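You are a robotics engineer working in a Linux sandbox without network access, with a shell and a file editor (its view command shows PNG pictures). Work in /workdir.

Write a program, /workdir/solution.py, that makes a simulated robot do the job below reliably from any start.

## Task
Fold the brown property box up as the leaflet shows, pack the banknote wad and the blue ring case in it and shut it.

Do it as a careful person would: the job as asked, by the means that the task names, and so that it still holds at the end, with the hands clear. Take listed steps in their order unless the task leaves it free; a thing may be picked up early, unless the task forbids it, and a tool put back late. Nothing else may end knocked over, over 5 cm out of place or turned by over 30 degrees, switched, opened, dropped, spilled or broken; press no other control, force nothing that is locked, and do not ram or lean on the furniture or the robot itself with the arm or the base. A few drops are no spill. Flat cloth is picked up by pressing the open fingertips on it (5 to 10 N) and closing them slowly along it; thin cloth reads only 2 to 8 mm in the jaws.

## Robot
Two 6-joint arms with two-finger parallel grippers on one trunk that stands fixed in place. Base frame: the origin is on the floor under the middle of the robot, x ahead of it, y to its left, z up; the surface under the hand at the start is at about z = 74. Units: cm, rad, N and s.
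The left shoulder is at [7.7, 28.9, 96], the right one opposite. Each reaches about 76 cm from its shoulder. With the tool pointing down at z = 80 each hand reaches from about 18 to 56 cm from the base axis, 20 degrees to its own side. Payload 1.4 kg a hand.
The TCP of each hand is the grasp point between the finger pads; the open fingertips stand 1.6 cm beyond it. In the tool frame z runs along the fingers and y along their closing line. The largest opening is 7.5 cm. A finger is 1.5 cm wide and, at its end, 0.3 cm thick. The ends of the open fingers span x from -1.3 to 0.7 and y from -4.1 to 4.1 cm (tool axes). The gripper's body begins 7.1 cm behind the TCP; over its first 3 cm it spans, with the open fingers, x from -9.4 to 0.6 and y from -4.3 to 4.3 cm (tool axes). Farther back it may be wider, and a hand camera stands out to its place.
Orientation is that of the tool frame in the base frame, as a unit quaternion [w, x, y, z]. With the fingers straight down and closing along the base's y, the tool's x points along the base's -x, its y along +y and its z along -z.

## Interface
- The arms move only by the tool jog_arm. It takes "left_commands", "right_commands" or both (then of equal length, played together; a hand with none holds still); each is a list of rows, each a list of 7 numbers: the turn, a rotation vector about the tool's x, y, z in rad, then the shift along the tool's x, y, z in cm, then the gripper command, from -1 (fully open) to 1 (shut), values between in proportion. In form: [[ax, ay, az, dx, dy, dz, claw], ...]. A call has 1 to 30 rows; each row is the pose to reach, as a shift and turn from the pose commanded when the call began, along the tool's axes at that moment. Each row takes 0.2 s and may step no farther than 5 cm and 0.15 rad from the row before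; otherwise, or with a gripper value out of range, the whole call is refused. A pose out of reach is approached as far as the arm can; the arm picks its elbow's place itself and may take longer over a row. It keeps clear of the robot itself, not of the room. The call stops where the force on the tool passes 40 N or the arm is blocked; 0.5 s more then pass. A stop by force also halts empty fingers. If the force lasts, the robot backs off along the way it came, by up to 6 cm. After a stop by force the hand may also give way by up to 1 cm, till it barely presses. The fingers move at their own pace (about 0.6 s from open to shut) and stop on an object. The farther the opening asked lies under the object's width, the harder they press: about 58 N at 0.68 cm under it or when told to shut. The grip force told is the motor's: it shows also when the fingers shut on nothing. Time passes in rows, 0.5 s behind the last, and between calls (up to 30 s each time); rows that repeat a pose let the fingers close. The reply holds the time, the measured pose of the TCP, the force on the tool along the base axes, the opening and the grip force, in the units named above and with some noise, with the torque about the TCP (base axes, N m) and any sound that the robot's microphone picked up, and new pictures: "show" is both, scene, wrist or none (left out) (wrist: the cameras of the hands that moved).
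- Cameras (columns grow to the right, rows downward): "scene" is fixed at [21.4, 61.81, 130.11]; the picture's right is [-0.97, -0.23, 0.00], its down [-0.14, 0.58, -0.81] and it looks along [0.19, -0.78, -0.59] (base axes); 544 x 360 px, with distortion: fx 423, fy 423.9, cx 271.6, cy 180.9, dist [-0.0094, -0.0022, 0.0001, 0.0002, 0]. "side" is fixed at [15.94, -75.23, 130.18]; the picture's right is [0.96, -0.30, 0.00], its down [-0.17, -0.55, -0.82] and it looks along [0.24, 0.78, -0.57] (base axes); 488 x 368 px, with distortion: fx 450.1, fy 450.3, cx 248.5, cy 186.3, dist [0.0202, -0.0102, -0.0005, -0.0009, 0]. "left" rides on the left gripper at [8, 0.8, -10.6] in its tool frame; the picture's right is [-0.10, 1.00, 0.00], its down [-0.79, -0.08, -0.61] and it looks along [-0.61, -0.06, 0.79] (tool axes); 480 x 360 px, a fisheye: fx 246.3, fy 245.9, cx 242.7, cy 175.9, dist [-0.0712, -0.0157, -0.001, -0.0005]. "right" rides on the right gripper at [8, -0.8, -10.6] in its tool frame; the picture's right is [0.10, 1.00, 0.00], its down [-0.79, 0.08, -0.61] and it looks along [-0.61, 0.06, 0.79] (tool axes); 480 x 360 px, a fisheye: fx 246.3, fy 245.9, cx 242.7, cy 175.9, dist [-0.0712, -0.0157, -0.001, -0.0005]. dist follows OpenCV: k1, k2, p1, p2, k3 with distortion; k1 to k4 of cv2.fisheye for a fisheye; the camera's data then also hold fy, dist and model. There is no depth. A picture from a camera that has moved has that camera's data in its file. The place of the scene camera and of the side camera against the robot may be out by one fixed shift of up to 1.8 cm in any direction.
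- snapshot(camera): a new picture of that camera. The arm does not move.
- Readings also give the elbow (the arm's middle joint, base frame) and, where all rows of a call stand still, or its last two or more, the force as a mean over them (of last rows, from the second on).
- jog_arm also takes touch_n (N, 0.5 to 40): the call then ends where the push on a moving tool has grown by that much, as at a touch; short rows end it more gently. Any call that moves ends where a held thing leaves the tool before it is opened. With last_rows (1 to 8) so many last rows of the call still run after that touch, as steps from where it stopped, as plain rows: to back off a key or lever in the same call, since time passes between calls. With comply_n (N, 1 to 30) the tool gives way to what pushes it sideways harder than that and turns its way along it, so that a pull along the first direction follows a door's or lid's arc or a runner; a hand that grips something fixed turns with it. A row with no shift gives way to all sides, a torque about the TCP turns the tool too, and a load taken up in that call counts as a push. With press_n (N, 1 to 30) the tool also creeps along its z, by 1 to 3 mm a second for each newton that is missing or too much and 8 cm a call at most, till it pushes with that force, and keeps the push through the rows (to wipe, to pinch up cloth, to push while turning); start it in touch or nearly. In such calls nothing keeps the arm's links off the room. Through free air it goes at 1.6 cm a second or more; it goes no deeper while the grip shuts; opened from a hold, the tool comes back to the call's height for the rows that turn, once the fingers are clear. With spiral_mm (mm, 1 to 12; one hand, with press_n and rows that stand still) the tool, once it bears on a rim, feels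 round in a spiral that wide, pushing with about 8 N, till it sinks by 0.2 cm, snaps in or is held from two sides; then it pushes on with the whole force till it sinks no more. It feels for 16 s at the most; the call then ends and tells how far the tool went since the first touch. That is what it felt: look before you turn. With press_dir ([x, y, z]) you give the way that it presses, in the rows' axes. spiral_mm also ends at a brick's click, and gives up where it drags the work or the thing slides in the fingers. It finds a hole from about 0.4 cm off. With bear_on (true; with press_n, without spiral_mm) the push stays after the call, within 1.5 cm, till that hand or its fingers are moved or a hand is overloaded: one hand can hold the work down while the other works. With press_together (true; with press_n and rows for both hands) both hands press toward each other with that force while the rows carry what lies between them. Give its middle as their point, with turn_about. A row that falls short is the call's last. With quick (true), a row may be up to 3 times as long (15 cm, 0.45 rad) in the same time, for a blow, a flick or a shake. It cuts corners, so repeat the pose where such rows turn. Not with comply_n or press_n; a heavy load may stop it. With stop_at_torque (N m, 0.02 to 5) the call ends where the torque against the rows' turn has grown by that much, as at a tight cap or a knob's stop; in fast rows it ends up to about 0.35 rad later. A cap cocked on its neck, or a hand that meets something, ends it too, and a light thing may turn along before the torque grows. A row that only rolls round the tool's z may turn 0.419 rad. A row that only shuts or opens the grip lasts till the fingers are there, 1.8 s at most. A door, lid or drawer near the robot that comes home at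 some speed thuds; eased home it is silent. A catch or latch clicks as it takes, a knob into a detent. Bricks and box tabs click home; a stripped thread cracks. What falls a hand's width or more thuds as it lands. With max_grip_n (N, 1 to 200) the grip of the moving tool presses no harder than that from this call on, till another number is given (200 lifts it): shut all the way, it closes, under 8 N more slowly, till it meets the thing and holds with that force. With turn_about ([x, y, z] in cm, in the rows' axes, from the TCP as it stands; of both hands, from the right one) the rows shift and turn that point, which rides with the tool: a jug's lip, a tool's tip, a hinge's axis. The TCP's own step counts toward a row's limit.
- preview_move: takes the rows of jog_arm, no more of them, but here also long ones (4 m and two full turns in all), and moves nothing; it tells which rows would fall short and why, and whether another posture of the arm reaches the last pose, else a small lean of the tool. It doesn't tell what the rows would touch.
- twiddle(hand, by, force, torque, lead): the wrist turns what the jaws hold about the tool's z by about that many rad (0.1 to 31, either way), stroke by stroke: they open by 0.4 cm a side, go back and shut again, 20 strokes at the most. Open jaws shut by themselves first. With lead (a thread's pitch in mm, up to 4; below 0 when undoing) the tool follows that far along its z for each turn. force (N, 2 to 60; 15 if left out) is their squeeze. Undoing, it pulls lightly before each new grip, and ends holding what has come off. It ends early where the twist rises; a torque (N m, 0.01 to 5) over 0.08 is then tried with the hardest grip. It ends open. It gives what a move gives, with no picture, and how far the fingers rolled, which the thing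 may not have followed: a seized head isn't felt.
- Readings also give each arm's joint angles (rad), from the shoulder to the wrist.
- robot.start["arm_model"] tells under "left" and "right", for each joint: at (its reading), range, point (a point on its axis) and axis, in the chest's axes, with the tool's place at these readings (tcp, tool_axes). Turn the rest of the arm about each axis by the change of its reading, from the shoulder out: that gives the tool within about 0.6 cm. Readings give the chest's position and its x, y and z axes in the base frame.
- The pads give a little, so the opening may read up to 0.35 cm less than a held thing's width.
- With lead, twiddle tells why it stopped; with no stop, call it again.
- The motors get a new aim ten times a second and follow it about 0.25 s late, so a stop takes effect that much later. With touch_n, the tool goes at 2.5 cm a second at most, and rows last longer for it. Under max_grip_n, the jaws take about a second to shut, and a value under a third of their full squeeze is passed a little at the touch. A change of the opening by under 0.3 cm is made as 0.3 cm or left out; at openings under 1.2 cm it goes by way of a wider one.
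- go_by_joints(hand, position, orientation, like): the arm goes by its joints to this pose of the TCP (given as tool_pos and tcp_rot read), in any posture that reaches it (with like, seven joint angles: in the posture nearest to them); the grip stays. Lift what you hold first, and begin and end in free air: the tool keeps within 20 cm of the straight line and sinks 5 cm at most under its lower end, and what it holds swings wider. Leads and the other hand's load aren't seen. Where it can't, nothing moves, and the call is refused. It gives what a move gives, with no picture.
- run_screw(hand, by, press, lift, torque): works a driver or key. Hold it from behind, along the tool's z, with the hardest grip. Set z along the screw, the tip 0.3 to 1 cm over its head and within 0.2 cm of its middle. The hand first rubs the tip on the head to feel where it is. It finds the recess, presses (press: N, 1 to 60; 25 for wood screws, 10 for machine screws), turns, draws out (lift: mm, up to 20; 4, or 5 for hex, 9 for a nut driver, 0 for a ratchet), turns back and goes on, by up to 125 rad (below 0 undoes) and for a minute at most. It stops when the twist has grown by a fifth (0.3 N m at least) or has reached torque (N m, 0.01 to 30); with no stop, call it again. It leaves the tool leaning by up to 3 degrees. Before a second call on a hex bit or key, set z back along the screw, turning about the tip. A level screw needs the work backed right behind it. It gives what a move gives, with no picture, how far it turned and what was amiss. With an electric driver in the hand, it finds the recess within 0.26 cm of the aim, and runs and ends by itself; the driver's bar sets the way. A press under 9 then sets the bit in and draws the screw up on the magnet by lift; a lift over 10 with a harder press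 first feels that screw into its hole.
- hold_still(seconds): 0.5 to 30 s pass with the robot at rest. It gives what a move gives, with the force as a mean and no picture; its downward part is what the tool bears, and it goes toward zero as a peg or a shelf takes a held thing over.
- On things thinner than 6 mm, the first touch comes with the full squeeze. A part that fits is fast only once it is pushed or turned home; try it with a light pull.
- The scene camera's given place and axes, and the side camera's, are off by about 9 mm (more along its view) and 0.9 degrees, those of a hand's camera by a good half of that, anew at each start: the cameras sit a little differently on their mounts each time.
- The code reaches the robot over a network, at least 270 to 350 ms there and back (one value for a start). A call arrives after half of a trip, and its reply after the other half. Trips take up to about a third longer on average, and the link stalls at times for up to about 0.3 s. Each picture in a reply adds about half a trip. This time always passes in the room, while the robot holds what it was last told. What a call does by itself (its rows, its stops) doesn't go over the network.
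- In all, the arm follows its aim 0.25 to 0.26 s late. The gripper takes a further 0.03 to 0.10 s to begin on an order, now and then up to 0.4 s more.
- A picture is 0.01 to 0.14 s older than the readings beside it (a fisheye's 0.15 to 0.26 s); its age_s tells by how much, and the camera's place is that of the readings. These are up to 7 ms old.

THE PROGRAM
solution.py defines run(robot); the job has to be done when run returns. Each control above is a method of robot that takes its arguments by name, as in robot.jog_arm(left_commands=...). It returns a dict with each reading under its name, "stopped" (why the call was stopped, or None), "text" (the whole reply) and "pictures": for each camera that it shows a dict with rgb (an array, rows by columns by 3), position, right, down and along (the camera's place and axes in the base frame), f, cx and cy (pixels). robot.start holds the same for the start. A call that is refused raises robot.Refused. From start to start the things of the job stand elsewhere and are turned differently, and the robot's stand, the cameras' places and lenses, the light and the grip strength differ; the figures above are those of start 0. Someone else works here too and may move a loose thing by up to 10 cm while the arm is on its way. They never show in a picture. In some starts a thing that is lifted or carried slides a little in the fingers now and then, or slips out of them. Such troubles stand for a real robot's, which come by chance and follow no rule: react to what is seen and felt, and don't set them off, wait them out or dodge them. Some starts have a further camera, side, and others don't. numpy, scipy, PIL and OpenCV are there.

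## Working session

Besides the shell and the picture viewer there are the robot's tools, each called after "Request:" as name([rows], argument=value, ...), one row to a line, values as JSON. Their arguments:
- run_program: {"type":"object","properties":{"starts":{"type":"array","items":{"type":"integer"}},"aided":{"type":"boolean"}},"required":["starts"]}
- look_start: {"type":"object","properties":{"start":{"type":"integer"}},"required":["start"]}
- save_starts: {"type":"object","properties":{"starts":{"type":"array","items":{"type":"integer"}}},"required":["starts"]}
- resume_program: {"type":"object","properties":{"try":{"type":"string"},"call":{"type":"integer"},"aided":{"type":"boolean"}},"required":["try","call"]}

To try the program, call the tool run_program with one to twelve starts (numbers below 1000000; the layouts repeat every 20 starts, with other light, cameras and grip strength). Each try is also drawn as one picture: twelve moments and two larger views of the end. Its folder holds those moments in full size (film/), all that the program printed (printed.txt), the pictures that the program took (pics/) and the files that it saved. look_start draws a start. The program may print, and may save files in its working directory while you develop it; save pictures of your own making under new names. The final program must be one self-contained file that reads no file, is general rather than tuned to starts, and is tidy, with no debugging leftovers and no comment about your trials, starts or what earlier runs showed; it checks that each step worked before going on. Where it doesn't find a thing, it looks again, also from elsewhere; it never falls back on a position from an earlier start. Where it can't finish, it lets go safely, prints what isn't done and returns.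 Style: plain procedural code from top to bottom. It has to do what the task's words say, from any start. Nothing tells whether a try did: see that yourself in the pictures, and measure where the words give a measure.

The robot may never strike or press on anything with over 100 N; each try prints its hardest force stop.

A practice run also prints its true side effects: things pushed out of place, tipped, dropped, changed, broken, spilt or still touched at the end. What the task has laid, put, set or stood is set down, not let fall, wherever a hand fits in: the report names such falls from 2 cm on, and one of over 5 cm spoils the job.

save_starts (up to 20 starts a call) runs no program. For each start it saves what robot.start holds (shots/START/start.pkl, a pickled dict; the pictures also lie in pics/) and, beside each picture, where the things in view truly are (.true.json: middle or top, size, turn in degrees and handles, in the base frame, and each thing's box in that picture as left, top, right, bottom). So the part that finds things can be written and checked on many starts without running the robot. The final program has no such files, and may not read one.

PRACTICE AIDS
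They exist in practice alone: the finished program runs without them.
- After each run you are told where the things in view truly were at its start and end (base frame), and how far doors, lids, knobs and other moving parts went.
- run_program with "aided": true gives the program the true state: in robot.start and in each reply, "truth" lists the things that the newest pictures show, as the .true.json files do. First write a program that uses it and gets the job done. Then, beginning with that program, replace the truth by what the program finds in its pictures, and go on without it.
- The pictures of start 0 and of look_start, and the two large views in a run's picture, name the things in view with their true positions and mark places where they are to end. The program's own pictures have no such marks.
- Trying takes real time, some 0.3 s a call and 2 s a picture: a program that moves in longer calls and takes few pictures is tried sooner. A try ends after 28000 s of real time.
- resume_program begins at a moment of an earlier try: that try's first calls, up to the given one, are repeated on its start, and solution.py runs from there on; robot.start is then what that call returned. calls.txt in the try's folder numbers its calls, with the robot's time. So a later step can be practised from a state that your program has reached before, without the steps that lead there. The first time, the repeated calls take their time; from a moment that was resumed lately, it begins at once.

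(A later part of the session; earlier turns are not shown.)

```bash
cd /workdir && wc -l src/*.py && cat src/e_main.py && cat src/z_dbg.py && cat build.py
```

```text
  188 src/a_arm.py
  268 src/b_move.py
  340 src/c_see.py
  162 src/c_track.py
  124 src/c_u_items.py
  706 src/d_steps.py
   68 src/e_main.py
  144 src/z_dbg.py
 2000 total
# ---------------------------------------------------------------- the job

def steps_left():
    """What is still to do, in order: words for it, the creases it may move, its function and that one's arguments."""
    fold, walled = S['fold'], all(map(rolled, HANDS))
    steps = [('work' not in S, 'find the things', (), lay_out)]
    steps += [(not walled and not parked(name), f'set the {name} aside', (), park, name) for name in S['items']]
    steps += [(not S['studied'], 'lay the flat box out', (), settle_blank),
              (fold['back'] < 14, 'fold the back wall up', ('back', 'left wing'), lift_lid, 'left'),
              (fold['back'] < 55, 'fold the back wall up', ('back', 'lid', 'left wing'), raise_back, 'left'),
              (fold['left wing'] > 14 and not walled, 'straighten the lid', ('back', 'left wing'), flatten_wing, 'left'),
              (fold['front'] < 20 or fold['floor'] > 10, 'fold the front wall up', ('floor', 'front', 'back'), raise_front, 'left')]
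    steps += [(fold[f'{h} {wall} ear'] < 78, 'fold the ears in', ('front', 'back', 'lid', f'{h} {wall} ear'), fold_ear, h, wall)
              for wall in ('front', 'back') for h in HANDS[::-1]]
    steps += [(not rolled(h), f'roll the {h} wall in', ('front', 'back') + side_creases(h), roll_side, h) for h in HANDS[::-1]]
    steps += [(name not in S['packed'], f'pack the {name}', ('lid',), pack, name) for name in ITEMS]
    steps += [(not is_shut(), 'shut the lid', ('lid', 'tuck', 'left wing', 'right wing'), close_box, 'left')]
    return [step[1:] for step in steps if step[0]]


def clear_hands():
    """Lets go of everything and takes both hands out of the way."""
    for h in HANDS:
        if not S['hold'][h] and cdist([S['want'][h][0]], obstacles()).min() < 3:
            let_go(h)
    for h in HANDS:
        release(h)
    for h in HANDS:
        travel(h, home(h))


def work():
    """Takes step after step. After one that fails, it lets go and sees how the box stands before it goes on."""
    failures, unsure = [], None
    while steps_left():
        words, creases, step, *arguments = steps_left()[0]
        if checkpoint(step, arguments, unsure): break  # dev
        try:
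            if unsure is None:
                step(*arguments)
            elif 'work' in S:
                clear_hands()
                if S['studied']:
                    see_box(HANDS, {name: (S['fold'][name], 36) for name in unsure}, 2.0)
            unsure = None
        except (Failed, S['robot'].Refused) as trouble:
            print(f'Trying to {words}: {trouble}.'); note(where())
            failures.append(words)
            unsure = creases
            if failures.count(words) > 4 or len(failures) > 12:
                return


def run(robot):
    begin(robot)
    try:
        work()
    finally:
        left = dict.fromkeys(step[0] for step in steps_left())
        print('Not done: ' + ', '.join(left) + '.' if left else 'The box is folded, packed and shut.')
        for _ in range(3 if 'work' in S else 0):
            try:
                clear_hands()
                break
            except (Failed, robot.Refused) as trouble:
                print(f'Trying to clear the hands: {trouble}.')


import sys, pickle, io, builtins, base64, zlib, traceback, time
np.set_printoptions(precision=2, suppress=True, linewidth=220)
OUT = io.StringIO()
LOG = []
SHORT = {'front wall': 'front', 'back wall': 'back', 'lid': 'lid', 'tuck flap': 'tuck'}
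for _s in HANDS:
    for _n, _k in (('outer wall', 'outer'), ('wall top', 'top'), ('inner wall', 'inner'), ('front ear', 'front ear'), ('back ear', 'back ear'), ('lid wing', 'wing')):
        SHORT[_s + ' ' + _n] = _s + ' ' + _k
TRUTH = {}
OLD = {}
CALL0 = [0]
SHOWN = {}
DONE = []
STOP = False


def print(*a, **k):
    builtins.print(*a, **k, file=OUT)


def note(*a):
    print(f'[{CALL0[0] + len(LOG)}]', *[round(float(x), 2) if isinstance(x, (float, np.floating)) else x for x in a])


def true_fold():
    f = {SHORT[n[19:]]: t for n, t in TRUTH.items() if 'moves' in t}
    out = {k: t['now'] for k, t in f.items()}
    for k, t in f.items():
        if k.endswith('ear') and k.split()[1] not in out and TRUTH.get('brown property box', {}).get('tilt', 9) < 2:
            a = np.array(t['axis']) * SIDE[k.split()[0]]
            out[k.split()[1]] = round(float(np.degrees(np.arctan2(abs(a[2]), np.sign(a[0]) * np.hypot(*a[:2])))), 1)
    return out


def abbr(k):
    return ''.join(w[0] for w in k.split()).upper() if ' ' in k else k


def rep(tag='', *hands):
    b = TRUTH.get('brown property box')
    s = tag
    if b:
        where = f" box {b['centre']} y{b['yaw'] + 90:.0f} t{b['tilt']} "
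        s += (where if where != SHOWN.get('box') else ' ') + ' '.join(f'{abbr(k)}={v:.3g}' for k, v in sorted(true_fold().items()) if abs(v - SHOWN.get(k, 0)) > 0.8)
        SHOWN.update({k: v for k, v in true_fold().items() if abs(v - SHOWN.get(k, 0)) > 0.8}, box=where)
    for h in hands:
        s += f" | {h[0]} tip {tip(h)} err {tip(h) - apply(inv(S['box']), S['want'][h][0])} gap {gap_of(h)}"
    if s.strip() != 'see': note(s)


class Spy:
    def __init__(self, robot):
        self.robot, self.start, self.Refused = robot, robot.start, robot.Refused

    def __getattr__(self, name):
        def call(**k):
            r = getattr(self.robot, name)(**k)
            if r.get('truth'):
                if name != 'snapshot': OLD.update(TRUTH); TRUTH.clear()
                TRUTH.update({t['name']: t for t in r['truth']})
            e = dict({a: b for a, b in r.items() if a != 'pictures'}, call=name, pics=list(r.get('pictures') or {}))
            if e['pics']:
                e['S'] = pickle.dumps({a: ({x: y for x, y in b.items() if x not in ('pictures', 'truth')} if a == 'now' else b) for a, b in S.items() if a not in ('robot', 'bright', 'views', 'heard')})
            LOG.append(e)
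            if name != 'snapshot':
                extra = [l for l in r['text'].split('\n') if not l.startswith(('t:', 'left_', 'right_', 'chest', 'stops so far', 'left joints', 'right joints'))]
                if extra: note('>>', extra)
            return r
        return call


def checkpoint(step, args, unsure):
    name = '_'.join([step.__name__] + [a[0] for a in args]) if unsure is None else 'recover'
    rep('== before ' + name)
    if name == LAST or (unsure is not None and STOP): DONE.append(1)
    st = {a: b for a, b in S.items() if a not in ('robot', 'heard')}
    st['now'] = {a: b for a, b in S['now'].items() if a != 'pictures'}
    if S['studied']: st['bright'] = {}
    st['heard'] = ''
    SHOWN[name] = SHOWN.get(name, 0) + 1
    pickle.dump((CALL0[0] + len(LOG), st), open(f'ck_{name}{SHOWN[name] if SHOWN[name] > 1 else ""}.pkl', 'wb'))
    return bool(DONE)


def run(robot, real_run=run, real_begin=begin):
    global begin
    spy = Spy(robot)
    TRUTH.update({t['name']: t for t in robot.start.get('truth') or []})
    t0 = time.process_time()
    if RESUME:
        CALL0[0], st = pickle.loads(zlib.decompress(base64.b64decode(RESUME)))
        begin = lambda robot: S.update(st, robot=spy)
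    try:
        real_run(spy)
    except Exception:
        print(where(), repr(sys.exc_info()[1]))
    finally:
        rep(f'END cpu {time.process_time() - t0:.0f}')
        pickle.dump(LOG, open('log.pkl', 'wb'))
        open('out.txt', 'w').write(OUT.getvalue())


def true_box():
    b = TRUTH.get('brown property box')
    if b and b['tilt'] > 10:
        return np.r_[TRUTH['brown property box back wall']['pivot'][:2] - DEEP * S['box'][:2, 0], place_of(S['box'])[2] - S['gauge'][2]]
    A, B = ([np.zeros(2)], [b['centre'][:2]]) if b else ([], [])
    for n, p in (('left outer wall', (0, WIDE)), ('right outer wall', (0, -WIDE)), ('front wall', (-DEEP, 0)), ('back wall', (DEEP, 0))):
        if 'brown property box ' + n in TRUTH:
            A.append(p); B.append(TRUTH['brown property box ' + n]['pivot'][:2])
    A, B = np.array(A) @ [1, 1j], np.array(B) @ [1, 1j]
    a = np.degrees(np.angle(np.vdot(A - A.mean(), B - B.mean())))
    if b: a = np.clip(a, b['yaw'] + 89.5, b['yaw'] + 90.5) if len(A) > 2 else b['yaw'] + 90
    c = B.mean() - np.exp(1j * np.radians(a)) * A.mean()
    return np.array([c.real, c.imag, a])


def item_error(name, place):
    t = TRUTH.get({WAD: WAD, CASE: 'blue ring case'}[name])
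    m = 180 if name == WAD else 90
    return t and np.r_[place[:2] - t['centre'][:2], (place[2] - t['yaw'] + m / 2) % m - m / 2]


def judge(views, guess, doubt, state, spread, share):
    names = list(PANELS)
    shown = ' '.join(f'{abbr(n)}={state[3 + i]:.0f}~{spread[3 + i]:.0f}' for i, n in enumerate(names) if doubt[3 + i] > 4)
    true = None
    if 'brown property box' in TRUTH:
        S.setdefault('gauge', place_of(S['box']) - true_box())
        fold = {**true_fold(), 'floor': TRUTH['brown property box']['tilt']}
        true = np.r_[true_box() + S['gauge'], [fold.get(n, np.nan) for n in names]]
        e = np.nan_to_num(state - true)
        shown += f' err {e[:3]} ' + ' '.join(f'{abbr(n)}{e[3 + i]:+.0f}' for i, n in enumerate(names) if abs(e[3 + i]) > 6)
    LOG[-1]['fit'] = dict(guess=guess, doubt=doubt.copy(), state=state, true=true, count=len(views), by=sys._getframe(2).f_code.co_name)
    if true is not None and (np.hypot(*e[:2]) > 1 or abs(e[2]) > 4 or np.abs(e[3:][doubt[3:] > 4]).max(initial=0) > 14):
        shown += ' WRONG'
    note(f'see q{share:.2f}', shown)
    return state, share


def where():
    return ' < '.join(f'{f.name}:{f.lineno}' for f in traceback.extract_tb(sys.exc_info()[2])[:0:-1])


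#!/usr/bin/env python3
# build.py [first] [last] [rundir]  : dev build; resumes from checkpoint 'first' of rundir, stops before 'last'
import sys,glob,base64,zlib,pickle
a=sys.argv[1:]+['-']*3;first,last,run=[None if x=='-' else x for x in a[:3]]
src=''.join(open(f).read() for f in sorted(glob.glob('/workdir/src/*.py')))
res=None
if first:
    f=(glob.glob(f'/workdir/runs/{run}/ck_{first}.pkl') or sorted(glob.glob(f'/workdir/runs/{run or ""}*/ck_{first}.pkl')))[-1];b=open(f,'rb').read();res=base64.b64encode(zlib.compress(b)).decode()
    print('resume',f.split('/')[-2],'call',pickle.loads(b)[0])
open('/workdir/solution.py','w').write(src+f'\nFIRST, LAST, RESUME = {first!r}, {last!r}, {res!r}\n')
compile(src,'s','exec')
```

```bash
cd /workdir && cat src/a_arm.py src/b_move.py
```

```text
"""Folds a roll-end mailer box, packs the banknote wad and the ring case in it and shuts it.

Lengths are in cm. The box frame has its origin under the middle of the box's floor, with u (x) toward
the lid, v (y) to the left and z up.
"""
import re
from itertools import product

import cv2
import numpy as np
from scipy.ndimage import distance_transform_edt, map_coordinates
from scipy.optimize import least_squares
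from scipy.spatial.distance import cdist
from scipy.spatial.transform import Rotation

EX, EY, EZ = np.eye(3)
HANDS = ('left', 'right')
SIDE = {'left': 1.0, 'right': -1.0}
OTHER = {'left': 'right', 'right': 'left'}
TABLE = 74.0

# All that is known of the robot and the box; filled in by begin().
S = {}


class Failed(Exception):
    """A step could not be done."""


# ---------------------------------------------------------------- geometry

def unit(v):
    v = np.asarray(v, float)
    return v / (np.linalg.norm(v, axis=-1, keepdims=True) + 1e-12)


def rot(v):
    return cv2.Rodrigues(np.asarray(v, float))[0]


def rotvec(R):
    return Rotation.from_matrix(R).as_rotvec()


def turn(axis, deg):
    return rot(np.asarray(axis, float) * np.radians(deg))


def frame(R=np.eye(3), p=(0, 0, 0)):
    T = np.eye(4)
    T[:3, :3] = R
    T[:3, 3] = p
    return T


def inv(T):
    return frame(T[:3, :3].T, -T[:3, :3].T @ T[:3, 3])


def apply(T, P):
    return np.asarray(P, float) @ T[:3, :3].T + T[:3, 3]


def hinge(point, axis, rad):
    R = rot(np.asarray(axis, float) * rad)
    return frame(R, np.asarray(point, float) - R @ np.asarray(point, float))


def nudge(x):
    """A small motion given as three angles in degrees and a shift."""
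    return frame(rot(np.radians(x[:3])), x[3:6])


def on_table(x, y, deg):
    return frame(turn(EZ, deg), [x, y, TABLE])


def place_of(T):
    return np.array([T[0, 3], T[1, 3], np.degrees(np.arctan2(T[1, 0], T[0, 0]))])


def corners(xs, ys, zs):
    return np.array([(x, y, z) for x in xs for y in ys for z in zs], float)


# ---------------------------------------------------------------- arms

LIVE = [0, 1, 3, 4, 5, 6]  # the joints that can move
TIP = 1.6  # from the TCP to the fingertips
OPEN = 7.5
# Sections of a finger: tool z, tool x of its flared edge, thickness.
FINGER = [(1.6, -0.5, 0.3), (0.3, -1.3, 0.52), (-1.5, -2.5, 0.95), (-4.5, -5.5, 2.15), (-6.3, -9.4, 2.35)]


# Balls round the left hand (tool frame and radius), by which the robot keeps it off itself.
BALLS = np.array([[8.76, 0.86, -11.8, 1.33], [4.51, 0.3, -13.75, 0.8], [-0.8, 3, -7.6, 1.1], [-0.8, -3, -7.6, 1.1],
                  [-8.7, 3.3, -7.8, 0.8], [-8.7, -3.3, -7.8, 0.8], [-4.06, 0, -13.1, 2.55], [-1.8, 0, -4.4, 1.9],
                  [-0.2, 0, -0.9, 0.9], [-4.46, 0, -17.3, 3.5]])
SHELF = np.array([[-20, -60, 79.8], [16.7, 60, 86.1]])  # the plate that carries the arms


def load_arm(start, h):
    m = start['arm_model'][h]
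    chest = np.array(start['chest position'])
    axes = Rotation.from_matrix(np.array(m['tool_axes']).T).as_matrix()
    return dict(at=np.array(m['at'])[LIVE], range=np.array(m['range'])[LIVE], axis=unit(m['axis'])[LIVE],
                point=np.array(m['point'])[LIVE] + chest, tool=frame(axes, np.array(m['tcp']) + chest))


def chain(h, q):
    """The TCP's pose, its Jacobian and a point on each joint's axis."""
    arm = S['arm'][h]
    T = np.eye(4)
    points, axes = np.empty((6, 3)), np.empty((6, 3))
    for i in range(6):
        points[i], axes[i] = apply(T, arm['point'][i]), T[:3, :3] @ arm['axis'][i]
        T = T @ hinge(arm['point'][i], arm['axis'][i], q[i] - arm['at'][i])
    T = T @ arm['tool']
    return T, np.vstack([np.cross(axes, T[:3, 3] - points).T, axes.T]), points


def fk(h, q):
    return chain(h, q)[0]


def ik(h, T, q=None):
    """Joint angles for a TCP pose, and whether they reach it."""
    arm = S['arm'][h]
    if q is None:
        wrist = apply(T, [-4.4, 0, -16.6]) - arm['point'][0]
        bearing = np.arctan2(wrist[1], wrist[0])
        local = rot(-bearing * EZ) @ T[:3, :3]
        n = np.cross(local[:, 2], EY)
        roll = np.arctan2(local[:, 1] @ n, -local[:, 0] @ n)
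        q = [-SIDE[h] * bearing, 0.8, 1.4, 0.7, 1.57, -SIDE[h] * roll]
    q = np.array(q, float)
    for _ in range(40):
        F, J, _ = chain(h, q)
        error = np.r_[T[:3, 3] - F[:3, 3], 20 * rotvec(T[:3, :3] @ F[:3, :3].T)]
        if np.linalg.norm(error) < 2e-3:
            return q, True
        J[3:] *= 20
        step = np.linalg.solve(J.T @ J + 0.05 * np.eye(6), J.T @ error)
        q += step * min(1.0, 0.4 / np.abs(step).max())
        q[2] = max(q[2], 0.02)
    return q, False


def hand_pieces(h, gap):
    """The hand as convex pieces in the tool frame: fingers, body, motor, camera."""
    pieces = []
    for s in (1, -1):
        cuts = [corners((x, 0.6), (s * gap / 2, s * (gap / 2 + t)), (z,)) for z, x, t in FINGER]
        pieces += [np.vstack(pair) for pair in zip(cuts, cuts[1:])]
    return pieces + [corners((-9.4, 0.6), (-4.5, 4.5), (-10.1, -6.3)), corners((-7.6, -1.2), (-3.2, 3.2), (-20, -10.1)),
                     corners((7, 10.5), SIDE[h] * 0.8 + np.array([-1.6, 1.6]), (-13.5, -10))]


def balls(h, q):
    """Centres and radii of balls round the hand (the first nine), the wrist and the forearm."""
    T, J, P = chain(h, q)
    axis = J[3:, 4] * np.sign(J[3:, 4] @ (P[4] - P[3]))
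    centres = np.vstack([apply(T, BALLS[:, :3] * [1, SIDE[h], 1]), P[4] + 3 * axis, P[4] - axis, P[3],
                         0.75 * P[3] + 0.25 * P[2], (P[3] + P[2]) / 2])
    return centres, np.r_[BALLS[:, 3], 3.7, 3.6, 5, 3.5, 3.5]


def off_block(P, low, high):
    """Distances of points from a block."""
    return np.linalg.norm(np.maximum(0, np.maximum(low - P, P - high)), axis=-1)


def off_hand(h, gap, P):
    """Distances of points (tool frame) from the hand."""
    zs, flares, thicknesses = np.array(FINGER[::-1]).T
    x, y, z = P[:, 0], np.abs(P[:, 1]) - gap / 2, np.clip(P[:, 2], zs[0], zs[-1])
    across = np.maximum(0.7 * (np.interp(z, zs, flares) - x), x - 0.6)
    through = np.maximum(-y, y - np.interp(z, zs, thicknesses))
    fingers = np.linalg.norm(np.maximum(0, [across, through, np.abs(P[:, 2] - z)]), axis=0)
    return np.min([fingers] + [off_block(P, piece.min(0), piece.max(0)) for piece in hand_pieces(h, gap)[-3:]], axis=0)


def hand_points(h, gap):
    """Points along the edges of the hand's pieces, in the tool frame."""
    return np.vstack([np.linspace(piece[i], piece[i + step], 2 + int(np.linalg.norm(piece[i + step] - piece[i]) / 2))
                      for piece in hand_pieces(h, gap) for step in (1, 2, 4) for i in range(8) if not i & step])


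# ---------------------------------------------------------------- motion

# Per joint: how far the motor and the link behind it give (rad per N m), and the lag from friction, sag and play (rad).
GIVE = 1 / np.array([80.0, 75.0, 80.0, 10.0, 11.0, 10.0])
FLEX = 1 / np.array([800.0, 800.0, 800.0, 110.0, 110.0, 110.0])
DRAG = np.array([4.0, 12.0, 8.0, 6.0, 8.0, 6.5]) / 1000
SAG = np.array([-0.5, 1.0, -4.5, 1.3, -1.3, -0.5]) / 1000
PLAY = np.array([2.5, 0, 0, 0, 0, 0]) / 1000
DETOURS = [(0, 0, 0), (0, 0, 5), (0, 7, 3), (-4, 3, 8), (0, 15, 6), (0, 8, 15)]


def read_pose(h):
    w, x, y, z = S['now'][h + '_tcp_rot']
    return frame(Rotation.from_quat([x, y, z, w]).as_matrix(), S['now'][h + '_tool_pos'])


def joints(h):
    """The joint angles as read, less the play and the flexing that the motors do not see."""
    return np.array(S['now'][h + '_joint angles'])[LIVE] - PLAY * S['way'][h] - FLEX * S['torque'][h]


def stand(h, error):
    """An arm's error is 6 joint offsets in degrees and a nudge of its foot; this is the nudge."""
    foot = S['arm'][h]['point'][0]
    return frame(p=foot) @ nudge(error[6:]) @ frame(p=-foot)


def true_pose(h, q, error=None):
    error = (error or S['error'])[h]
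    return stand(h, error) @ fk(h, q + np.radians(error[:6]))


def tool(h):
    return true_pose(h, joints(h))


def tip(h):
    """Where the point between the fingertips is, in the box frame."""
    return apply(inv(S['box']) @ tool(h), [0, 0, TIP])


def gap_of(h):
    return S['now'][h + '_finger_gap']


def aim(z, x):
    """The orientation with the fingers along z and the camera toward x."""
    z = unit(z)
    x = unit(np.asarray(x, float) - z * (z @ np.asarray(x, float)))
    return np.column_stack([x, np.cross(z, x), z])


def at(p, R, gap=0.0, push=(0, 0, 0), base=None):
    """A waypoint: fingertip point, orientation, opening and push (N), given in the box frame or in base."""
    B = S['box'] if base is None else base
    return apply(B, p), B[:3, :3] @ R, float(gap), B[:3, :3] @ np.asarray(push, float)


def tcp(point):
    p, R = point[:2]
    return frame(R, p - TIP * R[:, 2])


def waypoint(T, gap):
    return apply(T, [0, 0, TIP]), T[:3, :3], gap, np.zeros(3)


def posture(h, point, q=None):
    """The joint readings at a waypoint, and the least distance to a joint's end (negative: out of reach)."""
    q, reached = ik(h, inv(stand(h, S['error'][h])) @ tcp(point), q)
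    q = q - np.radians(S['error'][h][:6])
    low, high = S['arm'][h]['range'].T
    return q, np.minimum(q - low, high - q).min() if reached else -1.0


def reaches(h, point, room=0.04):
    return posture(h, point)[1] > room


def mix(a, b, s):
    return (a[0] + s * (b[0] - a[0]), a[1] @ rot(s * rotvec(a[1].T @ b[1])),
            a[2] + s * (b[2] - a[2]), a[3] + s * (b[3] - a[3]))


def resync(h, gap):
    S['cmd'][h] = read_pose(h)
    S['want'][h] = waypoint(tool(h), gap)


def commands(h, path):
    """The poses to command so that the soft, rubbing joints follow the path and push as it asks."""
    q, _ = posture(h, S['want'][h], joints(h))
    limits = S['arm'][h]['range']
    way = S['way'][h]
    plan = []
    for point in path:
        before, (q, room) = q, posture(h, point, q)
        if room < -0.1:
            raise Failed(f'the {h} hand cannot reach {np.round(point[0])}')
        way = np.clip(way + (q - before) / 0.002, -1, 1)
        torque = chain(h, q)[1].T @ np.r_[point[3], np.cross(TIP * point[1][:, 2], point[3])] / 100
        order = q + way * (DRAG + PLAY) + SAG + torque * (GIVE + FLEX)
        plan.append((fk(h, np.clip(order, limits[:, 0] + 0.01, limits[:, 1] - 0.01)), point[2], way, torque))
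    return plan


def play(paths, **options):
    """Moves the hands along paths of equal length."""
    plans = {h: commands(h, path) for h, path in paths.items()}
    slips = 0
    while any(plans.values()):
        plans = split_rows(plans)
        for h, plan in plans.items():
            moves = [(inv(S['cmd'][h]) @ T, gap) for T, gap, _, _ in plan[:30]]
            options[h + '_commands'] = [np.r_[rotvec(D[:3, :3]), D[:3, 3], np.clip(1 - 2 * gap / OPEN, -1, 1)].tolist()
                                        for D, gap in moves]
        S['now'] = S['robot'].jog_arm(**options)
        S['heard'] += S['now']['text']
        for h, plan in plans.items():
            S['cmd'][h], _, S['way'][h], S['torque'][h] = plan[:30][-1]
            S['want'][h] = paths[h][-1]
        if not S['now']['stopped'] and 'out of reach' not in S['now']['text']:
            plans = {h: plan[30:] for h, plan in plans.items()}
            continue
        S['adrift'] = set(HANDS)
        slips += 1
        if 'left the tool' not in S['now']['text'] or slips > 3:
            for h in HANDS:
                resync(h, S['want'][h][2])
            raise Failed('a move was cut short')
        # Card that springs out from between the fingers stops both hands; they take up their work again.
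        done = int(re.search(r'row (\d+)', S['now']['stopped'])[1]) - 1
        count = len(next(iter(plans.values()))) - done
        S['cmd'] = {h: read_pose(h) for h in HANDS}
        paths = {h: [S['want'][h]] for h in HANDS}
        plans = {h: plans[h][done:] if h in plans else commands(h, paths[h]) * count for h in HANDS}


def go(ways, step=1.0, rest=1, **options):
    """Walks each hand through its waypoints, in straight lines and in step with the other."""
    paths = {h: [] for h in ways}
    here = {h: S['want'][h] for h in ways}
    for points in zip(*ways.values()):
        goal = dict(zip(ways, points))
        rows = 1
        for h in ways:
            a, b = here[h], goal[h]
            rows = max(rows, np.linalg.norm(b[0] - a[0]) / step, abs(b[2] - a[2]) / (2 * step),
                       np.linalg.norm(rotvec(a[1].T @ b[1])) / min(0.1, 0.15 * step) + np.linalg.norm(b[3] - a[3]) / 4)
        rows = int(np.ceil(rows))
        for h in ways:
            paths[h] += [mix(here[h], goal[h], (i + 1) / rows) for i in range(rows)]
        here = goal
    return play({h: paths[h] + [here[h]] * rest for h in ways}, **options)


def swing(ways, rest=1, **options):
    """Takes each hand through free air to its waypoints, turning the joints evenly."""
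    paths = {}
    for h, points in ways.items():
        paths[h] = []
        q, _ = posture(h, S['want'][h], joints(h))
        for point in points:
            goal, room = posture(h, point)
            if room < -0.1:
                raise Failed(f'the {h} hand cannot reach {np.round(point[0])}')
            poses = [fk(h, q + s * (goal - q)) for s in np.linspace(0, 1, 7)]
            rate = max(max(np.linalg.norm(b[:3, 3] - a[:3, 3]) / 3.2, np.linalg.norm(rotvec(a[:3, :3].T @ b[:3, :3])) / 0.1)
                       for a, b in zip(poses, poses[1:]))
            for s in np.linspace(0, 1, int(6 * rate) + 2)[1:]:
                paths[h].append(waypoint(true_pose(h, q + s * (goal - q)), point[2]))
            q = goal
    count = max(map(len, paths.values())) + rest
    return play({h: path + path[-1:] * (count - len(path)) for h, path in paths.items()}, **options)


def home(h):
    return at([29, SIDE[h] * 31, TABLE + 15], aim(-EZ, [-0.7, SIDE[h], 0]), OPEN, base=np.eye(4))


def begin(robot):
    start = robot.start
    S.clear()
    S.update(robot=robot, now=start, heard='', cmd={}, want={}, adrift=set(), views=[], places=[], tips={}, bright={}, items={},
             packed=[], studied=False, hold=dict.fromkeys(HANDS),
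             arm={h: load_arm(start, h) for h in HANDS}, way={h: np.zeros(6) for h in HANDS},
             torque={h: np.zeros(6) for h in HANDS},
             error={h: np.zeros(12) for h in HANDS}, slip={name: np.zeros(6) for name in start['pictures']},
             fold={name: 0.0 for name in PANELS})
    S['mount'] = {h: inv(read_pose(h)) @ given_pose(start['pictures'][h]) for h in HANDS}
    for h in HANDS:
        resync(h, gap_of(h))


def split_rows(plans):
    """Puts rows in between wherever one would be longer than the robot allows."""
    rows = {h: [] for h in plans}
    here = dict(S['cmd'])
    for row in zip(*plans.values()):
        moves = [inv(here[h]) @ order[0] for h, order in zip(plans, row)]
        parts = 1 + int(max(max(np.linalg.norm(D[:3, 3]) / 4.8, np.linalg.norm(rotvec(D[:3, :3])) / 0.14) for D in moves))
        for h, order, D in zip(plans, row, moves):
            rows[h] += [(here[h] @ frame(rot(s * rotvec(D[:3, :3])), s * D[:3, 3]),) + order[1:]
                        for s in np.arange(1, parts + 1) / parts]
            here[h] = order[0]
    return rows


def felt(h):
    """The force (N, box frame) with which the fingertips push, from how far the joints lag their orders."""
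    read = np.array(S['now'][h + '_joint angles'])[LIVE]
    lag = ik(h, S['cmd'][h], read)[0] - ik(h, read_pose(h), read)[0] - SAG - S['way'][h] * DRAG
    T, J, _ = chain(h, read)
    arms = (J[:3] + np.cross(J[3:].T, TIP * T[:3, 2]).T).T / 100
    return S['box'][:3, :3].T @ np.linalg.lstsq(arms * (GIVE / DRAG)[:, None], lag / DRAG, rcond=None)[0]


def clearances(h, q, gap, things, other):
    """How far the hand and arm keep from the other arm, the robot's plate, the table and each cloud of points."""
    centres, radii = balls(h, q)
    T, pieces = true_pose(h, q), np.array(hand_pieces(h, gap))
    wrist = apply(stand(h, S['error'][h]), centres[9:])
    return np.array([(cdist(centres, other[0]) - radii[:, None] - other[1]).min(),
                     (off_block(centres, *SHELF) - radii).min(),
                     min(apply(T, pieces)[..., 2].min(), (wrist[:, 2] - radii[9:]).min()) - TABLE]
                    + [min(off_hand(h, gap, apply(inv(T), cloud)).min(), (cdist(cloud, wrist) - radii[9:]).min())
                       for cloud in things])


def in_the_way(h):
    """Clouds of points on a hand, the box and its surroundings, and balls round that hand's arm."""
    return [apply(tool(h), hand_points(h, gap_of(h))), obstacles(), surroundings()], balls(h, joints(h))


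def roomy(h, point):
    """Whether a hand reaches a waypoint and is clear there of the robot and the things round the box."""
    q, room = posture(h, point)
    return room > 0.04 and clearances(h, q, point[2], *in_the_way(OTHER[h]))[[0, 1, 3, 5]].min() > 1.5


def travel(h, goal, rest=0):
    """Takes a hand through free air to a waypoint, round the other arm and the things on the table."""
    here, (things, other) = S['want'][h], in_the_way(OTHER[h])
    ends = [clearances(h, posture(h, point)[0], point[2], things, other) for point in (here, goal)]
    need = np.minimum(np.minimum(*ends), 2.0) - 0.3
    routes = []
    for first, second in sorted(product(DETOURS, repeat=2), key=lambda pair: np.linalg.norm(pair, axis=1).sum()):
        route = [(p + np.multiply(shift, [1, SIDE[h], 1]), R, gap, np.zeros(3))
                 for (p, R, gap, _), shift in ((here, first), (goal, second)) if any(shift)] + [goal]
        if all(reaches(h, point, 0) for point in route[:-1]):
            stops = [np.r_[posture(h, point)[0], point[2]] for point in [here] + route]
            spare = min((clearances(h, q, b[6], things, other) - need).min()
                        for a, b in zip(stops, stops[1:]) for q in np.linspace(a[:6], b[:6], 3 + int(np.abs(b - a)[:6].max() / 0.1)))
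            routes.append((spare, route))
            if spare >= 0:
                break
    spare, route = max(routes, key=lambda option: option[0])
    if spare < 0: note('tight route', h, spare, need)
    if spare < -1.5:
        raise Failed(f'the {h} hand has no clear way')
    swing({h: route}, rest=rest)
    if h in S['adrift']:
        x, y, z, w = Rotation.from_matrix(S['cmd'][h][:3, :3]).as_quat().tolist()
        S['now'] = S['robot'].go_by_joints(hand=h, position=S['cmd'][h][:3, 3].tolist(), orientation=[w, x, y, z],
                                           like=list(S['now'][h + '_joint angles']))
        S['adrift'].remove(h)
```

```bash
cd /workdir && sed -n 1,360p src/d_steps.py
```

```text
# ---------------------------------------------------------------- hand poses and holds

def grip(h, camera, lean, pitch=0.0, yaw=0.0):
    """Fingers down with the camera 'in' (over the box), 'out' or 'near' (toward the robot); then the hand
    leans out to its own side, is pitched toward the robot and yawed toward it, all in degrees."""
    s = SIDE[h]
    R = aim(-EZ, {'in': -s * EY, 'out': s * EY, 'near': -EX}[camera])
    leaning, pitching = turn(EX, -s * lean), turn(EY, -pitch)
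    return turn(EZ, s * yaw) @ (leaning @ pitching if camera == 'near' else pitching @ leaning) @ R


def spot(h, u, v, z):
    """A point of the box frame, with v counted toward the hand's own side."""
    return np.array([u, SIDE[h] * v, z], float)


def wanted(h):
    """The hand's last waypoint in the box frame: point, orientation, opening."""
    p, R, gap, _ = S['want'][h]
    return apply(inv(S['box']), p), S['box'][:3, :3].T @ R, gap


def anchor(h):
    """Goes on from where the fingertips have really got to."""
    S['want'][h] = (apply(S['box'], tip(h)),) + S['want'][h][1:]
    return tip(h)


def lowest(R):
    """How far the shut fingertips reach under the point between them."""
    return max(-0.6 * R[2, 0], 0.5 * R[2, 0]) + 0.27 * abs(R[2, 1])


def landing(p, R, gap, force):
    """Waypoints that set the fingertips down on the point p, and only then press."""
    p = p + (lowest(R) - 0.2) * EZ
    return [at(p + EZ, R, gap), at(p + 0.4 * EZ, R, gap), at(p, R, gap), at(p, R, gap), at(p, R, gap, -force * EZ)]


def braced(h, points):
    """Ways for both hands, by which the holding hand pushes back as hard as this one pushes."""
    p, R, gap, push = S['want'][OTHER[h]]
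    return {h: points, OTHER[h]: [(p, R, gap, push * EZ - 0.7 * point[3] * [1, 1, 0]) for point in points]}


def follow(h, points, limit=3.0):
    """Pushes along the waypoints, aiming beyond each by what the fingertips fell short before."""
    lead, before = np.zeros(3), wanted(h)[0]
    for p, *rest in points:
        for _ in range(5):
            go({h: [at(p + lead, *rest)]})
            short = p - tip(h)
            rep(f'f {p.round(1)} err {(tip(h) - p).round(1)} g{gap_of(h)} F{felt(h).round()}')
            lead = lead + 0.7 * short
            lead *= min(1, limit / np.linalg.norm(lead))
            if np.linalg.norm(felt(h)) > 14:
                raise Failed('the card jammed')
            if short @ unit(p - before) < 0.45:
                break
        before = p


def rise(*hands, height=7):
    ways = {}
    for h in hands:
        p, R, gap = wanted(h)
        ways[h] = [at(p, R, gap), at(p + 0.5 * EZ, R, gap), at(p + height * EZ, R, gap)]
    go(ways, step=2, rest=0)


def let_go(h, gap=3, out=7):
    """Opens the jaws to the gap and draws them back."""
    p, R, shut = wanted(h)
    gap = max(gap, shut)
    S['hold'][h] = None
    go({h: [at(p, R, shut), at(p, R, gap), at(p, R, gap), at(p - out * R[:, 2], R, gap)]}, step=1.5, max_grip_n=200)


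def release(h):
    """Ends the hold that a hand has on the box, if any."""
    if S['hold'][h] == 'pin':
        S['hold'][h] = None
        rise(h, height=3)
    elif S['hold'][h] in ITEMS:
        put_aside(h)
    elif S['hold'][h]:
        let_go(h, 1.6 if S['hold'][h] == 'wing' else 3)


def pin(h, u, v, R, gap, force):
    """Holds the card down on the table with the fingertips."""
    release(h)
    p = spot(h, u, v, CARD)
    travel(h, at(p + 3 * EZ, R, gap))
    go({h: landing(p, R, gap, force)}, step=2)
    S['hold'][h] = 'pin'


def pinch(h, way, hold=None):
    """Goes along a way at whose end the jaws shut on the card, and keeps note of the hold."""
    go({h: way}, rest=3, max_grip_n=200); rep('pinched', h)
    if gap_of(h) < CARD / 3:
        raise Failed('the jaws missed the card')
    S['hold'][h] = hold


def expect(name, low, high):
    if not low <= S['fold'][name] <= high:
        raise Failed(f'the {name} crease stands at {S["fold"][name]:.0f} degrees')


# ---------------------------------------------------------------- picking up and setting down

GRASP, CARRY, HOVER, OVER_WALL = 0.6, 1.8, 5.0, 7.4  # heights of the fingertips


def best_grasp(name, pitches, widest):
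    """The hand, place, orientation and width by which an item is taken most easily."""
    x, y, yaw = S['items'][name]
    h = 'left' if y > 0 else 'right'
    options = []
    for k, pitch in product(range(4), pitches):
        base, R, width = on_table(x, y, yaw + 90 * (k + 1)), grip(h, 'near', 0, pitch), ITEMS[name][k % 2]
        (q, low), (_, high) = (posture(h, at(z * EZ, R, base=base)) for z in (GRASP, HOVER))
        if width <= widest and min(low, high) > 0.1 and clearances(h, q, OPEN, *in_the_way(OTHER[h]))[1] > 1:
            options.append((min(low, high) + 0.3 * base[0, 0] - width, (h, base, R, width)))
    if not options:
        raise Failed(f'the {name} is out of reach')
    return max(options, key=lambda option: option[0])[1]


def holds(h):
    """Whether a hand still has its item."""
    if gap_of(h) < 1.3:
        S['hold'][h] = None
    return S['hold'][h] is not None


def look_at_item(name):
    """Looks at an item from close by, and seeks it anew if it is not where it was. Tells whether it was there."""
    x, y, _ = S['items'][name]
    h = 'left' if y > 0 else 'right'
    dx, dy, _ = [x, y, 0] - S['arm'][h]['point'][0]
    travel(h, at([-5, 0, 12], grip(h, 'near', 0, 25), OPEN, base=on_table(x, y, np.degrees(np.arctan2(dy, dx)))), rest=2)
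    score, place = fit_item([trace_edges(look(h)[0])], name, S['items'][name])
    if score > 0.82:
        S['items'][name] = place
        return True
    find_item(name)
    return np.hypot(*S['items'][name][:2] - [x, y]) < 0.7


def pick(name, pitches=(33,), widest=6):
    """Takes an item by its sides and lifts it a little. Gives the hand."""
    for _ in range(8):
        if not look_at_item(name):
            continue
        h, base, S['grasp'], width = best_grasp(name, pitches, widest)
        over, on = (at(z * EZ, S['grasp'], OPEN, base=base) for z in (HOVER, GRASP))
        travel(h, over)
        go({h: [on]})
        go({h: [at(GRASP * EZ, S['grasp'], base=base)]}, rest=5, max_grip_n=20); rep('grip', h)
        if abs(gap_of(h) - width) < 0.4 and tip(h)[2] < GRASP + 0.5:
            S['hold'][h] = name
            go({h: [at(CARRY * EZ, S['grasp'], base=base)]})
            return h
        go({h: [on, over]}, step=2, max_grip_n=200)
    raise Failed(f'the {name} could not be picked up')


def set_down(h, base, height):
    """Lowers what the hand holds, lets go of it and rises."""
    go({h: [at(GRASP * EZ, S['grasp'], base=base)]})
    gap = min(gap_of(h) + 0.8, OPEN)
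    S['hold'][h] = None
    go({h: [at(GRASP * EZ, S['grasp'], gap, base=base)]}, rest=3)
    go({h: [at(height * EZ, S['grasp'], gap, base=base)]}, step=2, max_grip_n=200)


def put_aside(h):
    """Sets the item that a hand holds where the hands do not pass while they fold the box."""
    name, narrow = S['hold'][h], gap_of(h) < 6
    goal = on_table(45, SIDE[h] * 39.5, 0 if narrow else -SIDE[h] * 45)
    p, R, _ = wanted(h)
    if S['studied'] and abs(p[1]) < 14:
        go({h: [at(q, R) for q in ((p[0], p[1], OVER_WALL), spot(h, -1, 18, OVER_WALL), spot(h, -1, 18, CARRY))]}, step=2)
    go({h: [at(CARRY * EZ, S['grasp'], base=goal)]}, step=2)
    set_down(h, goal, HOVER)
    S['items'][name] = place_of(goal) + [0, 0, 90 * narrow]


def parked(name):
    return abs(S['items'][name][1]) > 37.5


def park(name):
    h = pick(name, (0, 15, 33, 45), 7)
    put_aside(h)
    look_at_item(name)
    travel(h, home(h))
    if not parked(name):
        raise Failed(f'the {name} slipped on the way')


def pack(name):
    """Sets an item down in its own half of the box."""
    v = 2.9 if name == WAD else -3.3
    clear_hands()
    h = pick(name)
    go({h: [at(spot(h, -1, 18, CARRY), S['grasp'])]}, step=2)
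    see_box([OTHER[h]])
    travel(OTHER[h], home(OTHER[h]))
    if holds(h):
        go({h: [at(p, S['grasp']) for p in (spot(h, -1, 18, OVER_WALL), (-1, v, OVER_WALL), (0, v, OVER_WALL - 0.4))]}, step=2)
        look(h)  # dev
    if not holds(h):
        raise Failed(f'the {name} slipped on the way')
    go({h: [at((0, v, GRASP), S['grasp'])]}); rep('down', h)
    if tip(h)[2] > GRASP + 1:
        raise Failed(f'the {name} did not go in')
    set_down(h, S['box'] @ frame(p=v * EY), 9)
    fit_item([trace_edges(look(h)[0])], name, place_of(S['box'] @ frame(turn(EZ, 90), v * EY)))  # dev
    del S['items'][name]
    S['packed'].append(name)
    travel(h, home(h))


# ---------------------------------------------------------------- laying the blank out

# Fingertip point, way of the fingers and side of the camera, for the left hand.
STUDY = np.array([[(2, 8, 15), (0.1, -0.1, -1), (-0.3, 1, 0)],
                  [(6, 0, 11), (0.45, -0.1, -1), (-1, 0, 0)],
                  [(3, 2, 7), (0.1, -0.8, -1), (-1, 0, 0)],
                  [(6, 10, 7), (0.3, -1, -0.9), (-0.3, -1, 0)],
                  [(-6, 3, 7), (-0.25, -0.3, -1), (0, 1, 0)],
                  [(8, 4, 7), (0.5, -0.4, -1), (0.3, 1, 0)],
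                  [(0, 15, 7), (0.0, 0.2, -1), (-1, 0, 0)]])


def clear_place(x, swept):
    """The place nearest to (x, 0) at which these points of the box frame keep off the leaflet."""
    shifts = [(back, y) for back, y in product(np.arange(0, 9.5, 0.5), (0, 3, 6, 8)) if back < 3 or y >= 6]
    for back, y in sorted(shifts, key=lambda shift: shift[0] + 0.3 * shift[1]):
        place = on_table(x - back, y, 0)
        if off_leaflet(apply(place, swept)) > 1.5:
            break
    return place


def plan_places():
    """Chooses where the box is worked on: within reach and well on the table, which begins some way before the blank."""
    x = S['places'][0][0]
    near = np.clip(x - 9, 36, 40)
    S['flat'] = clear_place(near, [(24.5, v, 0) for v in range(-7, 27, 3)] + [(18, -12, 0)])
    S['upright'] = clear_place(near, [(17, v, 0) for v in range(-24, 25, 3)])
    S['work'] = on_table(np.clip(x - 6.5, 38, 43), 0, 0)
    note('places', place_of(S['flat']), place_of(S['upright']), place_of(S['work']))


def drag_hold(h):
    """Where a hand presses on the blank to slide it: farther out, the closer the blank lies to the robot's plate."""
    x = apply(S['box'], spot(h, 1, 11, 0))[0]
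    u, v, yaw = (np.interp(x, [19, 24, 30], values) for values in ((8, 3.5, 1), (7.5, 10, 11), (25, 30, 40)))
    return spot(h, u, v, CARD), S['box'][:3, :3].T @ grip(h, 'out', 25, yaw=yaw)


def slide(goal, force):
    """Slides the box to its goal under the fingertips of both hands, which press on it."""
    start, end = place_of(S['box']), place_of(goal)
    held = {h: anchor(h) for h in HANDS}
    pulls = {h: force * (0.5 * unit(apply(goal, p) - apply(S['box'], p)) - EZ) for h, p in held.items()}
    places = [on_table(*(start + s * (end - start))) for s in (0, 0.25, 0.5, 0.75, 1)]
    go({h: [(apply(B, held[h]), S['want'][h][1], 0.0, pulls[h]) for B in places] for h in HANDS})
    S['box'] = goal
    for _ in range(4):
        lags = {h: goal[:3, :3] @ (held[h] - tip(h)) * [1, 1, 0] for h in HANDS}
        rep(f'lags {lags}')
        if max(np.linalg.norm(lag) for lag in lags.values()) < 0.25:
            break
        go({h: [(S['want'][h][0] + lags[h],) + S['want'][h][1:]] for h in HANDS})
    go({h: [at(tip(h), wanted(h)[1], 0, -force * EZ)] for h in HANDS}, rest=0)


def lies_at(goal, slack=1.0):
    off = place_of(inv(goal) @ S['box'])
    return np.hypot(*off[:2]) < 1.2 * slack and abs(off[2]) < 3 * slack


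def drag_blank(goal):
    """Brings the blank to where both hands can work on it."""
    for _ in range(4):
        if lies_at(goal):
            return
        points = {h: drag_hold(h) for h in HANDS}
        swing({h: [at(p + 7 * EZ, R)] for h, (p, R) in points.items()}, rest=0)
        go({h: landing(p, R, 0, 5) for h, (p, R) in points.items()}, step=2)
        slide(goal, 5)
        S['places'].append(place_of(goal))
        rise(*HANDS)
        swing({h: [at(spot(h, 2, 12, 14), grip(h, 'out', 10, yaw=20), OPEN)] for h in HANDS}, rest=2)
        if not any([add_view(view, 15) for view in look(*HANDS)]) and not any([add_view(view, 15) for view in survey(1)]):
            raise Failed('the flat box was lost from view')
        calibrate()
    raise Failed('the flat box could not be slid into reach')


def lay_out():
    views = find_blank()
    find_leaflet(views)
    for name in ITEMS:
        find_item(name, views)
    study_blank(STUDY[:3])
    find_leaflet(views)
    plan_places()


def settle_blank():
    drag_blank(S['flat'])
    study_blank(STUDY)
    S['studied'] = True


# ---------------------------------------------------------------- the back wall

def catch_edge(h, R, gap, edge, inward):
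    """Sets the fingertips on the table and brings them up against an edge of the card."""
    outside = edge - 1.1 * inward
    travel(h, at(outside + 2.5 * EZ, R, gap))
    go({h: landing(outside, R, gap, 3)})
    p = anchor(h)
    go({h: [at(p, R, gap, -EZ), at(p + 0.8 * inward, R, gap, 2 * inward - EZ)]}, step=0.3)
    for push in (3, 6):
        if np.linalg.norm(anchor(h) - edge) > 2:
            break
        go(braced(h, [at(tip(h), R, gap, push * inward - 2 * EZ)]))
    return anchor(h)


def pry_wing(h):
    """Bends a wing of the lid up off the table: with the pad of one finger, or else with the shut fingertips."""
    o = OTHER[h]
    if not lies_at(S['flat'], 2):
        drag_blank(S['flat'])
    travel(h, home(h))
    pin(o, 14.5, 4, grip(o, 'out', 40, 10), 6, 18)
    see_box([h])
    if not lies_at(S['flat'], 2):
        raise Failed('the flat box has moved')
    for force, (gap, leans) in product((10, 12, 8), ((7, (3, 3, 3)), (0, (-3, 8, 12)))):
        lift_edge(h, gap, leans, force)
        see_box([h], {h + ' wing': (25, 30)})
        if S['fold'][h + ' wing'] > 10:
            break
    expect(h + ' wing', 10, 120)


def lid_point(h, a, r, v):
    return spot(h, DEEP, v, 0) + turn(-EY, a) @ [r, 0, 0]
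```

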